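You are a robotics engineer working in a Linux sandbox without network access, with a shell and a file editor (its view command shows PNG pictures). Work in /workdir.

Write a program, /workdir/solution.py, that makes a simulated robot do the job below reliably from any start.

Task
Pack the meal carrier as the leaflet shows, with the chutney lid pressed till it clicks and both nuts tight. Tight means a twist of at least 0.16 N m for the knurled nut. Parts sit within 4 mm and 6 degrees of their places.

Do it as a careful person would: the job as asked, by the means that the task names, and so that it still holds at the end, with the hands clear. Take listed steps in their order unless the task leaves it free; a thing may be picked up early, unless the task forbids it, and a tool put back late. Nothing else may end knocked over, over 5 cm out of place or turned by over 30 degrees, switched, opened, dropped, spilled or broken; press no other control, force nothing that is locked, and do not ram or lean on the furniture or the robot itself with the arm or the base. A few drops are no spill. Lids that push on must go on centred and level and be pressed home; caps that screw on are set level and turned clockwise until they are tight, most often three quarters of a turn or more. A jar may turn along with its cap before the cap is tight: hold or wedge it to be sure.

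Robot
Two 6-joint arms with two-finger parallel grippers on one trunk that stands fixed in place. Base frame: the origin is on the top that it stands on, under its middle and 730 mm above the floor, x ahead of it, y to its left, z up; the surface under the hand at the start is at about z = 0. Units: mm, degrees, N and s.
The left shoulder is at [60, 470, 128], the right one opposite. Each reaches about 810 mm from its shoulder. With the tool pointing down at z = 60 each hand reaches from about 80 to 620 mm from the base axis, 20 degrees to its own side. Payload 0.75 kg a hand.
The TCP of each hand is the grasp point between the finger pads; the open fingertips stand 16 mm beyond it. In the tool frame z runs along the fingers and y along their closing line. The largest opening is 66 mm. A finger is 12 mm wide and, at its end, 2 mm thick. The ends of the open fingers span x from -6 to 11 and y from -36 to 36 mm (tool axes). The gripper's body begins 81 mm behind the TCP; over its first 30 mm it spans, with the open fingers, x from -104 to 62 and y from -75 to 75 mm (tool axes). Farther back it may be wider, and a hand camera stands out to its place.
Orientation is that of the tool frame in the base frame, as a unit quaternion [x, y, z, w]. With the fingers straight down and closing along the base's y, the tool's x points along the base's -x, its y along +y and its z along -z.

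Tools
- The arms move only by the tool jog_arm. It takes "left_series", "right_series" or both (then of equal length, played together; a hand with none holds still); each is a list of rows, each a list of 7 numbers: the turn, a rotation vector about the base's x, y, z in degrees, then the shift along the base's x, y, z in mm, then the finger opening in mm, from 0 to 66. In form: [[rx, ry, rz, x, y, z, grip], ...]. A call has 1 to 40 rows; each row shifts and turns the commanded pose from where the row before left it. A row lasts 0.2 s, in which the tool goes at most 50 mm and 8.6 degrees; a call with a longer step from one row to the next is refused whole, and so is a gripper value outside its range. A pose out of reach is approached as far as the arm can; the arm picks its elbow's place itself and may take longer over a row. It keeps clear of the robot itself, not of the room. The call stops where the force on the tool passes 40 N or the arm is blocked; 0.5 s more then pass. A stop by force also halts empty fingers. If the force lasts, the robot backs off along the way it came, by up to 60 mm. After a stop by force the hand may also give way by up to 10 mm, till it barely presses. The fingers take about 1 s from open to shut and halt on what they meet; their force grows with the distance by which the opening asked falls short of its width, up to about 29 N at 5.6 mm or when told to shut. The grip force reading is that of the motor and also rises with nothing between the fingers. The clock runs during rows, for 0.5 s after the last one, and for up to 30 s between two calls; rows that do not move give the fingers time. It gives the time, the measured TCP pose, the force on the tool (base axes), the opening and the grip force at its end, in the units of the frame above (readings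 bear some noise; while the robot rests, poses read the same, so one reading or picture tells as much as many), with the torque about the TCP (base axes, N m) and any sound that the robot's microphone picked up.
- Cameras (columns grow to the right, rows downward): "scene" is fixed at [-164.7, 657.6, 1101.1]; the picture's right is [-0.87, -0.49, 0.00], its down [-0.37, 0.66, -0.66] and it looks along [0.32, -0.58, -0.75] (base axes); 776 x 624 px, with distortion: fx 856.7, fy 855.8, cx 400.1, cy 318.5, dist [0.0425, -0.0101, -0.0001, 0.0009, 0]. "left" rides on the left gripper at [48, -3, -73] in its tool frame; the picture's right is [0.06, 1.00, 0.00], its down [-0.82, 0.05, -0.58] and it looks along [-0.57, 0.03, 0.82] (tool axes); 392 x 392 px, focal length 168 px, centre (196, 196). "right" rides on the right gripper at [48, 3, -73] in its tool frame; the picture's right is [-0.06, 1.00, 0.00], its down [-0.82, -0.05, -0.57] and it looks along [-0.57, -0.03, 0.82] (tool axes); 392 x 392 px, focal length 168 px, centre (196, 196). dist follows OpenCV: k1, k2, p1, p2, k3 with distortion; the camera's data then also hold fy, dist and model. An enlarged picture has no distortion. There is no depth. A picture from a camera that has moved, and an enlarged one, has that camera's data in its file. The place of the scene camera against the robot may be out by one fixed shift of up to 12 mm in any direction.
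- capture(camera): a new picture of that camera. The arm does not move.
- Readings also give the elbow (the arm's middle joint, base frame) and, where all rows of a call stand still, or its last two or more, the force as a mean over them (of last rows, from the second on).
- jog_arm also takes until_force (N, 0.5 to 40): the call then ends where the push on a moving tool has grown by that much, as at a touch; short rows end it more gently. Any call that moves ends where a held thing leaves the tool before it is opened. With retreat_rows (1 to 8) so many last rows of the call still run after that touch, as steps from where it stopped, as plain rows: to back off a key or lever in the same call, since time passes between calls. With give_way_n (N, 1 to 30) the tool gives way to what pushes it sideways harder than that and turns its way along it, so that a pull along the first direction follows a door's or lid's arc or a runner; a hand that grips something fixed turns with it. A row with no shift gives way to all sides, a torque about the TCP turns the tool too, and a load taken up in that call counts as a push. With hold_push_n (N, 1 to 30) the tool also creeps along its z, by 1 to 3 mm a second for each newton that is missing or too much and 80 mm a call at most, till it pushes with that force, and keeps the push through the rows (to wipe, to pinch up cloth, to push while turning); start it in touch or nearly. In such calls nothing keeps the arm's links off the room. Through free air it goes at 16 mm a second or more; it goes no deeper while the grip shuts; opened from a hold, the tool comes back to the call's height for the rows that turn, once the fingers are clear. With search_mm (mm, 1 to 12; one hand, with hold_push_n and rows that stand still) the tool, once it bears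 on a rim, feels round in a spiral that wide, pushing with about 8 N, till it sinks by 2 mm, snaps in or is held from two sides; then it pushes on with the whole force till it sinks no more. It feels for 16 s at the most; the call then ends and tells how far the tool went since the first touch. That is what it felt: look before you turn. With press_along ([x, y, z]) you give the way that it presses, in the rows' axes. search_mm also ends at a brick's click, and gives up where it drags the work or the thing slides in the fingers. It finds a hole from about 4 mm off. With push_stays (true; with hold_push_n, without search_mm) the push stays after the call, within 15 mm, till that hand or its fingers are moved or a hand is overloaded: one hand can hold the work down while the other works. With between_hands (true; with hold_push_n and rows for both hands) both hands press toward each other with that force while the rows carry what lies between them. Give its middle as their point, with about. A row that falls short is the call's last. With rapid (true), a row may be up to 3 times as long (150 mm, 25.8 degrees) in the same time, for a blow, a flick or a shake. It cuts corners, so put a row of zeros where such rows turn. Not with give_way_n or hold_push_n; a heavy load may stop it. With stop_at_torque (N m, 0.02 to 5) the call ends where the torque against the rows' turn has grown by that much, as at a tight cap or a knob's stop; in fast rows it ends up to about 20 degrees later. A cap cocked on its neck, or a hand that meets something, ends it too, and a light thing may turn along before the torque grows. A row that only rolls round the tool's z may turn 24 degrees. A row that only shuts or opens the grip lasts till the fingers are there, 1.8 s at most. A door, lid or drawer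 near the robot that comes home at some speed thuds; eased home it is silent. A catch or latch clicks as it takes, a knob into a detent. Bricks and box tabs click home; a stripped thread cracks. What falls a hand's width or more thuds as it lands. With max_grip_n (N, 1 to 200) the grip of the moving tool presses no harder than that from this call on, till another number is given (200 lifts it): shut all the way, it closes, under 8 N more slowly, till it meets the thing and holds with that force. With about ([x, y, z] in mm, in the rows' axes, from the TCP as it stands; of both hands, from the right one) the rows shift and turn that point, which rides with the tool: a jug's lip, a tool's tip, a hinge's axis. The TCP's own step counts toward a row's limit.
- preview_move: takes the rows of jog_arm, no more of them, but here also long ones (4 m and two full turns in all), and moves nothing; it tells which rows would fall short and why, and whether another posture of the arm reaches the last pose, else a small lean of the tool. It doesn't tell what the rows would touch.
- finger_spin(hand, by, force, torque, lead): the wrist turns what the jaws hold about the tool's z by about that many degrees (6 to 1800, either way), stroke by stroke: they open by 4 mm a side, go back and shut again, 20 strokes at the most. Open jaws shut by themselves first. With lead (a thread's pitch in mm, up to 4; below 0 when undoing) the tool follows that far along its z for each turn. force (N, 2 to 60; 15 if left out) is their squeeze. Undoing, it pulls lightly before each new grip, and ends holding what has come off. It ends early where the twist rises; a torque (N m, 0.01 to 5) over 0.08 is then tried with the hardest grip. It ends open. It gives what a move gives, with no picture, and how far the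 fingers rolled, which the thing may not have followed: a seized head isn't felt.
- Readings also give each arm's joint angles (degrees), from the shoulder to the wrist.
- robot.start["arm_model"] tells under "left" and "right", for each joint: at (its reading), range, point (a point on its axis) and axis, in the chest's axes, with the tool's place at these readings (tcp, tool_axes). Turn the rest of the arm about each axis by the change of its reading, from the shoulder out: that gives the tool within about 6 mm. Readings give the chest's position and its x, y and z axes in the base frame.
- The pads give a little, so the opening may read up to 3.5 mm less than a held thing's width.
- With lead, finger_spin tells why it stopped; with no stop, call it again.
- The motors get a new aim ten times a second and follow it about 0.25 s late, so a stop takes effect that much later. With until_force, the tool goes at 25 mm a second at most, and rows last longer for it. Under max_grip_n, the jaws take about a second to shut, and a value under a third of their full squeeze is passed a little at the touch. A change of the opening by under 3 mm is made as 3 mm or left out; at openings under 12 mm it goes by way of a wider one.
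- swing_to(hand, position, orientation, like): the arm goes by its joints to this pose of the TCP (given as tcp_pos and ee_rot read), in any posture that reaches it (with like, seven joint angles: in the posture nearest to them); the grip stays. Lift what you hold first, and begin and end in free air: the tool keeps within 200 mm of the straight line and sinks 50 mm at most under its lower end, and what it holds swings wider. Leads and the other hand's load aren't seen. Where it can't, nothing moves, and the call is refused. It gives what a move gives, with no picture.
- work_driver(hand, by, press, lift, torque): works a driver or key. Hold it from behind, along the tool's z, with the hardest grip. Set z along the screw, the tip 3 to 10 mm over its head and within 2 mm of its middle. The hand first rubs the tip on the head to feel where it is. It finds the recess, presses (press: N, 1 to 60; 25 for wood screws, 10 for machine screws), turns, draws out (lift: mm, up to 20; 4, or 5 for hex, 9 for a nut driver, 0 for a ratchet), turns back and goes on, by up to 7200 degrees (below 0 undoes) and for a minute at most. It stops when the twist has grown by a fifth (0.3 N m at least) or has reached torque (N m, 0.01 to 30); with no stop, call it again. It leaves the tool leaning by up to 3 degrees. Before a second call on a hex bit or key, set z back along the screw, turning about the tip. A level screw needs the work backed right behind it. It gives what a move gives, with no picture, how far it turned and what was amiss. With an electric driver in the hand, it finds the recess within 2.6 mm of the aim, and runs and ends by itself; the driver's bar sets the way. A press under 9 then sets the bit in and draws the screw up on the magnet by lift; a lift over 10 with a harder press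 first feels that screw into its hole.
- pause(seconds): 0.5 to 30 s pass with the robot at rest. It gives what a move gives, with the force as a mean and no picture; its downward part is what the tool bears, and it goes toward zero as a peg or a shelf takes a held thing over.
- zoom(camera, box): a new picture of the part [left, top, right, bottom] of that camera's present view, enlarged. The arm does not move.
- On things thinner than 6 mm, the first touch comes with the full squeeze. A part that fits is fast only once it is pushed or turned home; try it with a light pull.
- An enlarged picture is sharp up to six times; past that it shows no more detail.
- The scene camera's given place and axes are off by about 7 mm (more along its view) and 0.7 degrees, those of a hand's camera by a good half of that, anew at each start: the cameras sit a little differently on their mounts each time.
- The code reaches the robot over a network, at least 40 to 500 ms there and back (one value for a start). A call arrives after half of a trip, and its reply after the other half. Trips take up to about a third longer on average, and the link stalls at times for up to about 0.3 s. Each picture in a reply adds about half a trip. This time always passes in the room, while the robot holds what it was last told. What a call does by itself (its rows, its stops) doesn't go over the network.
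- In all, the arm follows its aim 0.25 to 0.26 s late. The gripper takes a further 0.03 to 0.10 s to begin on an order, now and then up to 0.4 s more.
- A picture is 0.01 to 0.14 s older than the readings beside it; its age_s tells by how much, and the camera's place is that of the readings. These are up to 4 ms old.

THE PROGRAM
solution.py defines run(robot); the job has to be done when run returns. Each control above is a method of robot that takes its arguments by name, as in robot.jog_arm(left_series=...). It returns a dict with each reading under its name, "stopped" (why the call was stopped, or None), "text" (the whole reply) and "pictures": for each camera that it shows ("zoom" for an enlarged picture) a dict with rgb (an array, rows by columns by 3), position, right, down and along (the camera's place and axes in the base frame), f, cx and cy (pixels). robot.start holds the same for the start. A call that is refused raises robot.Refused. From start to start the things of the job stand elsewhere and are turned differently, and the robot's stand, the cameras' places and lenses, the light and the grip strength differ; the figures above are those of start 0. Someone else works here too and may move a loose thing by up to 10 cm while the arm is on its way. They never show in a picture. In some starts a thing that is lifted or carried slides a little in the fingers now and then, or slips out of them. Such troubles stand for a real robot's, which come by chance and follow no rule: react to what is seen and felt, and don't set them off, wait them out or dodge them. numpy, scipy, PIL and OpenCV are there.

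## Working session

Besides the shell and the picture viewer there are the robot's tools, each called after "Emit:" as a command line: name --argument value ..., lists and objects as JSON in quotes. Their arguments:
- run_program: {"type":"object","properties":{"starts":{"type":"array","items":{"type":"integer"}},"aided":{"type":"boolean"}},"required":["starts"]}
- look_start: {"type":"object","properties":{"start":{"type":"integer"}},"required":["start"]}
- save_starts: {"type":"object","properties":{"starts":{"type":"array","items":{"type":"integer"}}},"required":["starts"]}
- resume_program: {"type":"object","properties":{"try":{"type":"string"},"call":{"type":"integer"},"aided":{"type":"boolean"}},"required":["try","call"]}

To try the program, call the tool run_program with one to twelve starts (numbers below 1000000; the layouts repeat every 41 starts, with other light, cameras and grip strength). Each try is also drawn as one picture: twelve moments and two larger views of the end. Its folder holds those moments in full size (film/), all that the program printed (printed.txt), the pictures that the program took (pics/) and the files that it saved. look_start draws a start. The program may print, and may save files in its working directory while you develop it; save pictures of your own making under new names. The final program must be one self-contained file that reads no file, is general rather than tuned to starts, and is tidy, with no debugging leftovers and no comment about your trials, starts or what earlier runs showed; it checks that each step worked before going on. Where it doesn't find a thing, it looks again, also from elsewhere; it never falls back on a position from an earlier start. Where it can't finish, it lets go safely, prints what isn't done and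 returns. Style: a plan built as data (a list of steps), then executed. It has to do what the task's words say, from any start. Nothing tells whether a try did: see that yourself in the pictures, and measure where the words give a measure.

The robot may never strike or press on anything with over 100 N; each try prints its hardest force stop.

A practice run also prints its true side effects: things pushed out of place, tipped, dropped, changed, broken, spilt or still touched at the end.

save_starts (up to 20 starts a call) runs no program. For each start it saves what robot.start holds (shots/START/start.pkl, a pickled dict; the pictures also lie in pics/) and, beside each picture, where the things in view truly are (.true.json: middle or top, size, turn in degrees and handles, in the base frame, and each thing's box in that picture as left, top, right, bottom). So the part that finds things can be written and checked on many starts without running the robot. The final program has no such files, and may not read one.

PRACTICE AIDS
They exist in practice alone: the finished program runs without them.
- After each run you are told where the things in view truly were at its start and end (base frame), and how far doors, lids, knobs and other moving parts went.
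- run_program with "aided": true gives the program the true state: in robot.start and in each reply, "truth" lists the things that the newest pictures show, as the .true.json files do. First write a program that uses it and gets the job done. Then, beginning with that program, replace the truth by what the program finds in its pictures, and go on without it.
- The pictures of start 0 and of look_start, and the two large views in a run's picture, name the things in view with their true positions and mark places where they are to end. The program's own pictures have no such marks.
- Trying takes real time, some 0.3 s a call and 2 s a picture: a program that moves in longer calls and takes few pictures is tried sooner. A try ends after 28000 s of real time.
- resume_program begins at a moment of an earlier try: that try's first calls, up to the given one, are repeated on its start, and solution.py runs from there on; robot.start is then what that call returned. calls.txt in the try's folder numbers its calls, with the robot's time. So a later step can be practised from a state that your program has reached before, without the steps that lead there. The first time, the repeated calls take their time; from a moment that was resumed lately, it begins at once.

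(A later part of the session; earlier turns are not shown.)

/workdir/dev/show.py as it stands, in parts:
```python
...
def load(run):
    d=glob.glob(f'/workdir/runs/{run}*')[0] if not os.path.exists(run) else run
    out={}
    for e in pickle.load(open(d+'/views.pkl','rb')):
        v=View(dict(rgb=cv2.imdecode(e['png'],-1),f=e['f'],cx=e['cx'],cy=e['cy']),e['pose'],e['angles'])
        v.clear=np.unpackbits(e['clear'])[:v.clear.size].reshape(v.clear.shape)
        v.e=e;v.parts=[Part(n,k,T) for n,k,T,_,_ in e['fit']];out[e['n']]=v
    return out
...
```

View /tmp/m.png

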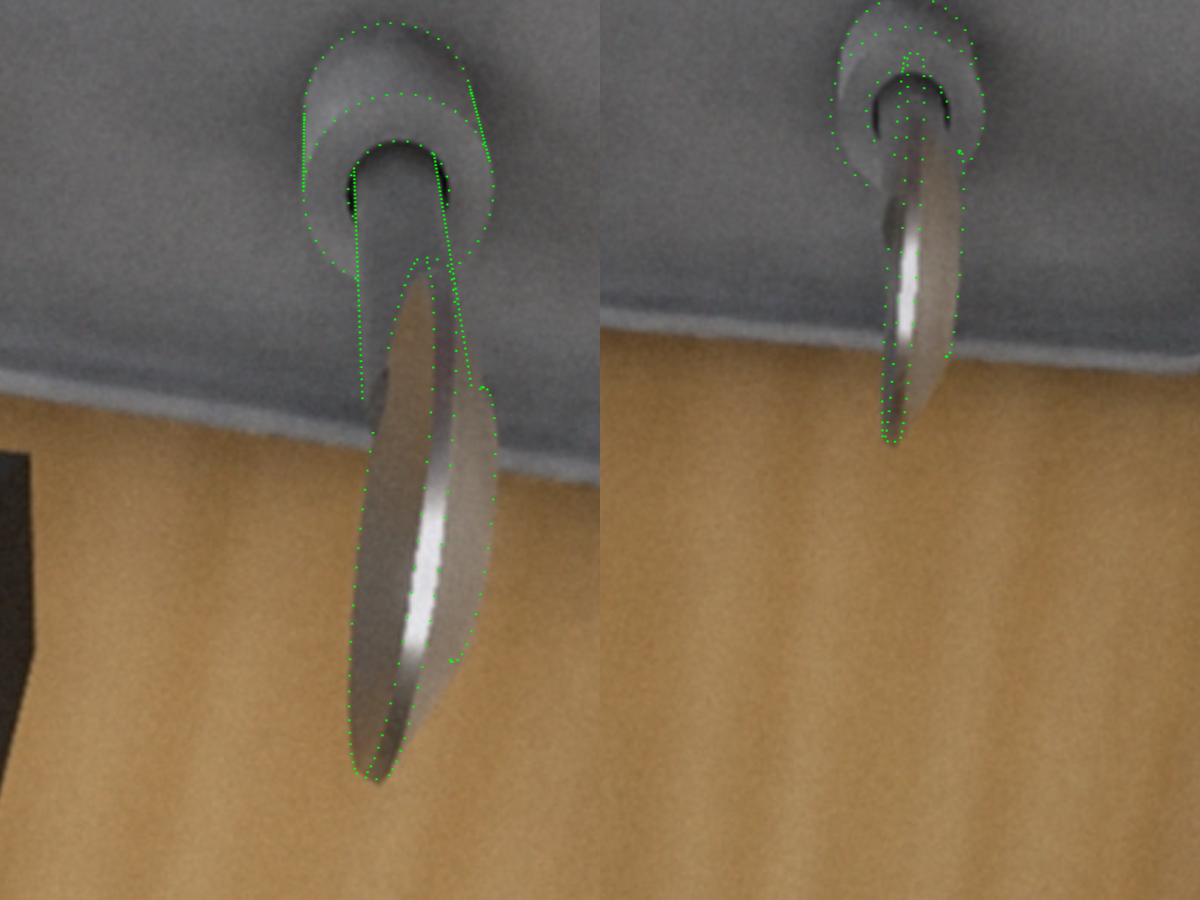

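```bash
cd /workdir && python - <<'E'
import pickle,numpy as np
s=pickle.load(open('shots/0/start.pkl','rb'))
for k in('left','right'): print(np.array(s['arm_model'][k]['range']).tolist())
print(s['text'][:1500])
E
sed -n 1,200p runs/007_start0/log.txt | grep -v "^ #" | cut -c1-260 | sed -n 28,80p
```

```text
[[-175.0, 175.0], [-104.0, 70.0], [0.0, 0.0], [2.0, 178.0], [-175.0, 175.0], [-105.0, 126.0], [-175.0, 175.0]]
[[-175.0, 175.0], [-104.0, 70.0], [0.0, 0.0], [2.0, 178.0], [-175.0, 175.0], [-105.0, 126.0], [-175.0, 175.0]]
clock: 0.0
left_tcp_pos: [350.5, 41.0, 217.7]
left_ee_rot: [0.003, 1.0, 0.007, -0.005]
left_force: [0.1, -0.2, 0.3]
left_ft_torque: [0.02, 0.02, -0.01]
left_gripper_width: 66.0
left_grasp_force: 0.2
left_joint angles: [55.9, 39.7, 0.0, 31.4, 0.1, 109.8, 55.6]
left_elbow: [193.1, 272.9, 320.9]
right_tcp_pos: [361.5, -362.2, 302.6]
right_ee_rot: [-0.001, 1.0, -0.003, -0.006]
right_force: [0.3, 0.0, 0.1]
right_ft_torque: [-0.03, 0.01, 0.02]
right_gripper_width: 66.0
right_grasp_force: 0.0
right_joint angles: [19.7, -5.3, 0.0, 81.8, -0.1, 104.4, 19.6]
right_elbow: [89.0, -459.0, 431.9]
chest position: [0.1, -0.2, 127.8]
chest axes: [[1.0, -0.0002, 0.0], [0.0002, 1.0, 0.0], [0.0, 0.0, 1.0]]
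at grip rot [-0.1 -0.   0.2] mm [-0.5  0.2 -0.1]
inhand frame 0.68 rot [ 0.1  1.7 -0.3] mm [ 0.1  1.1 -0.3] tilt 2.2
locate frame 0.9 rot [0.  0.  0.8] mm [-1.6  1.9  0. ]
locate rice tin 0.8 rot [0.  0.  0.2] mm [-0.1 -0.5  0. ]
locate rice tin 0.66 rot [ 0.   0.  -0.4] mm [-1.7 -1.9  0. ]
at grip rot [ 0.2  0.1 -0.3] mm [-0.5  0.7  0.2]
inhand rice tin 0.45 rot [-1.7  1.  -2.9] mm [-0.1  0.9 -0.7] tilt 1.8
  fix right rot [-0.2 -0.3 -0. ] mm [-1.4  1.1 -0.3]
  fix left rot [-0.3  0.4 -0.3] mm [-7.2 -0.3 -1.9]
  slip rot [ 2.7  0.1 -0. ] mm [-0.4 -0.2  0.1]
watch {('r', 'frame'): (0.92, 596), ('r', 'rice tin'): (0.73, 566), ('l', 'frame'): (0.72, 153), ('l', 'rice tin'): (0.56, 156)}
miss rot [-2.6 -0.4  0.7] mm [ 8.2 -1.3  0. ]
  fix right rot [ 0. -0. -0.] mm [-0.1 -0.1 -0.1]
  fix left rot [ 0.  -0.   0.2] mm [-0.6 -0.  -1.1]
  slip rot [-0.  -0.1 -0.4] mm [0.4 0.2 1.1]
watch {('r', 'frame'): (0.92, 596), ('r', 'rice tin'): (0.75, 582), ('l', 'frame'): (0.66, 150), ('l', 'rice tin'): (0.56, 156)}
miss rot [-0.1  0.3  0.1] mm [ 0.  -0.3  1.1]
  fix right rot [-0.  -0.  -0.1] mm [-0.3  0.1  0. ]
  fix left rot [-0.1 -0.1  0.1] mm [ 0.1  0.3 -1.3]
  slip rot [-0.1  0.1  0. ] mm [0.1 0.2 0.7]
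watch {('r', 'frame'): (0.93, 591), ('r', 'rice tin'): (0.76, 567), ('l', 'frame'): (0.67, 156), ('l', 'rice tin'): (0.66, 155)}
miss rot [ 0.4 -0.1  0.1] mm [-0.4 -2.3 -0.8]
None
  fix right rot [ 0.   0.  -0.4] mm [-0.8 -1.9  0.2]
  fix left rot [ 0.  -0.2  0.1] mm [ 1.5 -0.4 -0.6]
  slip rot [-0.2  0.4  0.4] mm [0.1 0.4 0.8]
watch {('r', 'frame'): (0.87, 514), ('r', 'rice tin'): (0.84, 475), ('l', 'frame'): (0.71, 123), ('l', 'rice tin'): (0.66, 152)}
seated [-0.3 -1.4  9.5] rv [  -0.4    2.  -179.7]
locate lentil tin 0.86 rot [ 0.   0.  -0.4] mm [-2.1 -1.6  0. ]
locate lentil tin 0.81 rot [ 0.   0.  -0.1] mm [1.9 0.1 0. ]
at grip rot [ 0.  -0.2  0.3] mm [-0.5  0.4  0.2]
inhand lentil tin 0.79 rot [ 0.2 -0.2  2.8] mm [-0.7 -1.5  0. ] tilt 0.3
  fix left rot [-0.7 -0.2 -0.7] mm [-8.4  1.2  1.7]
  fix right rot [-0.3  0.1  0.1] mm [-2.   1.9  5.1]
  slip rot [-0.  0.  2.] mm [0.4 0.3 3.5]
watch {('l', 'frame'): (0.43, 463), ('l', 'rice tin'): (0.81, 358), ('l', 'lentil tin'): (0.77, 459), ('r', 'frame'): (0.82, 99), ('r', 'rice tin'): (0.62, 97), ('r', 'lentil tin'): (0.44, 142)}
miss rot [ 0.3 -0.1 -2. ] mm [  3.8  -1.8 -16.3]
  fix left rot [-0.1  0.1 -0.1] mm [ 0.7  0.3 -0.2]
  fix right rot [-0.2 -0.  -0.3] mm [-0.7  0.6  0.4]
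  slip rot [0.2 0.1 0.9] mm [ 1.1 -0.2 -0.8]
watch {('l', 'frame'): (0.42, 454), ('l', 'rice tin'): (0.82, 363), ('l', 'lentil tin'): (0.83, 455), ('r', 'frame'): (0.81, 91), ('r', 'rice tin'): (0.77, 106), ('r', 'lentil tin'): (0.51, 143)}
miss rot [-0.2 -0.1 -0.5] mm [-0.  -0.6 -0.8]
  fix left rot [0.  0.1 0.1] mm [0.1 0.  0.3]
  fix right rot [-0.2 -0.2  0.2] mm [-0.2  0.2  1.3]
  slip rot [ 0.6 -0.4 -0.2] mm [ 0.7 -0.5 -1.4]
watch {('l', 'frame'): (0.42, 454), ('l', 'rice tin'): (0.84, 364), ('l', 'lentil tin'): (0.8, 458), ('r', 'frame'): (0.74, 91), ('r', 'rice tin'): (0.76, 110), ('r', 'lentil tin'): (0.72, 146)}
miss rot [-0.5  0.4  0.2] mm [-0.5 -0.2 -0.4]
  fix left rot [ 0.2  0.1 -0.1] mm [ 0.8 -0.7  0.4]
  fix right rot [ 0. -0. -0.] mm [-0.4 -0.3  0.9]
  slip rot [0.5 0.1 0.3] mm [ 0.4 -0.1 -1. ]
watch {('l', 'frame'): (0.41, 464), ('l', 'rice tin'): (0.8, 342), ('l', 'lentil tin'): (0.75, 473), ('r', 'frame'): (0.77, 90), ('r', 'rice tin'): (0.74, 111), ('r', 'lentil tin'): (0.74, 147)}
miss rot [-1.3  0.3 -0.4] mm [ 0.7 -1.4 -4.1]
stopped in row 23 (right hand): the force on the tool changed by as much as was asked; the commanded pose now lies on the row's line, as far along as the tool got
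```

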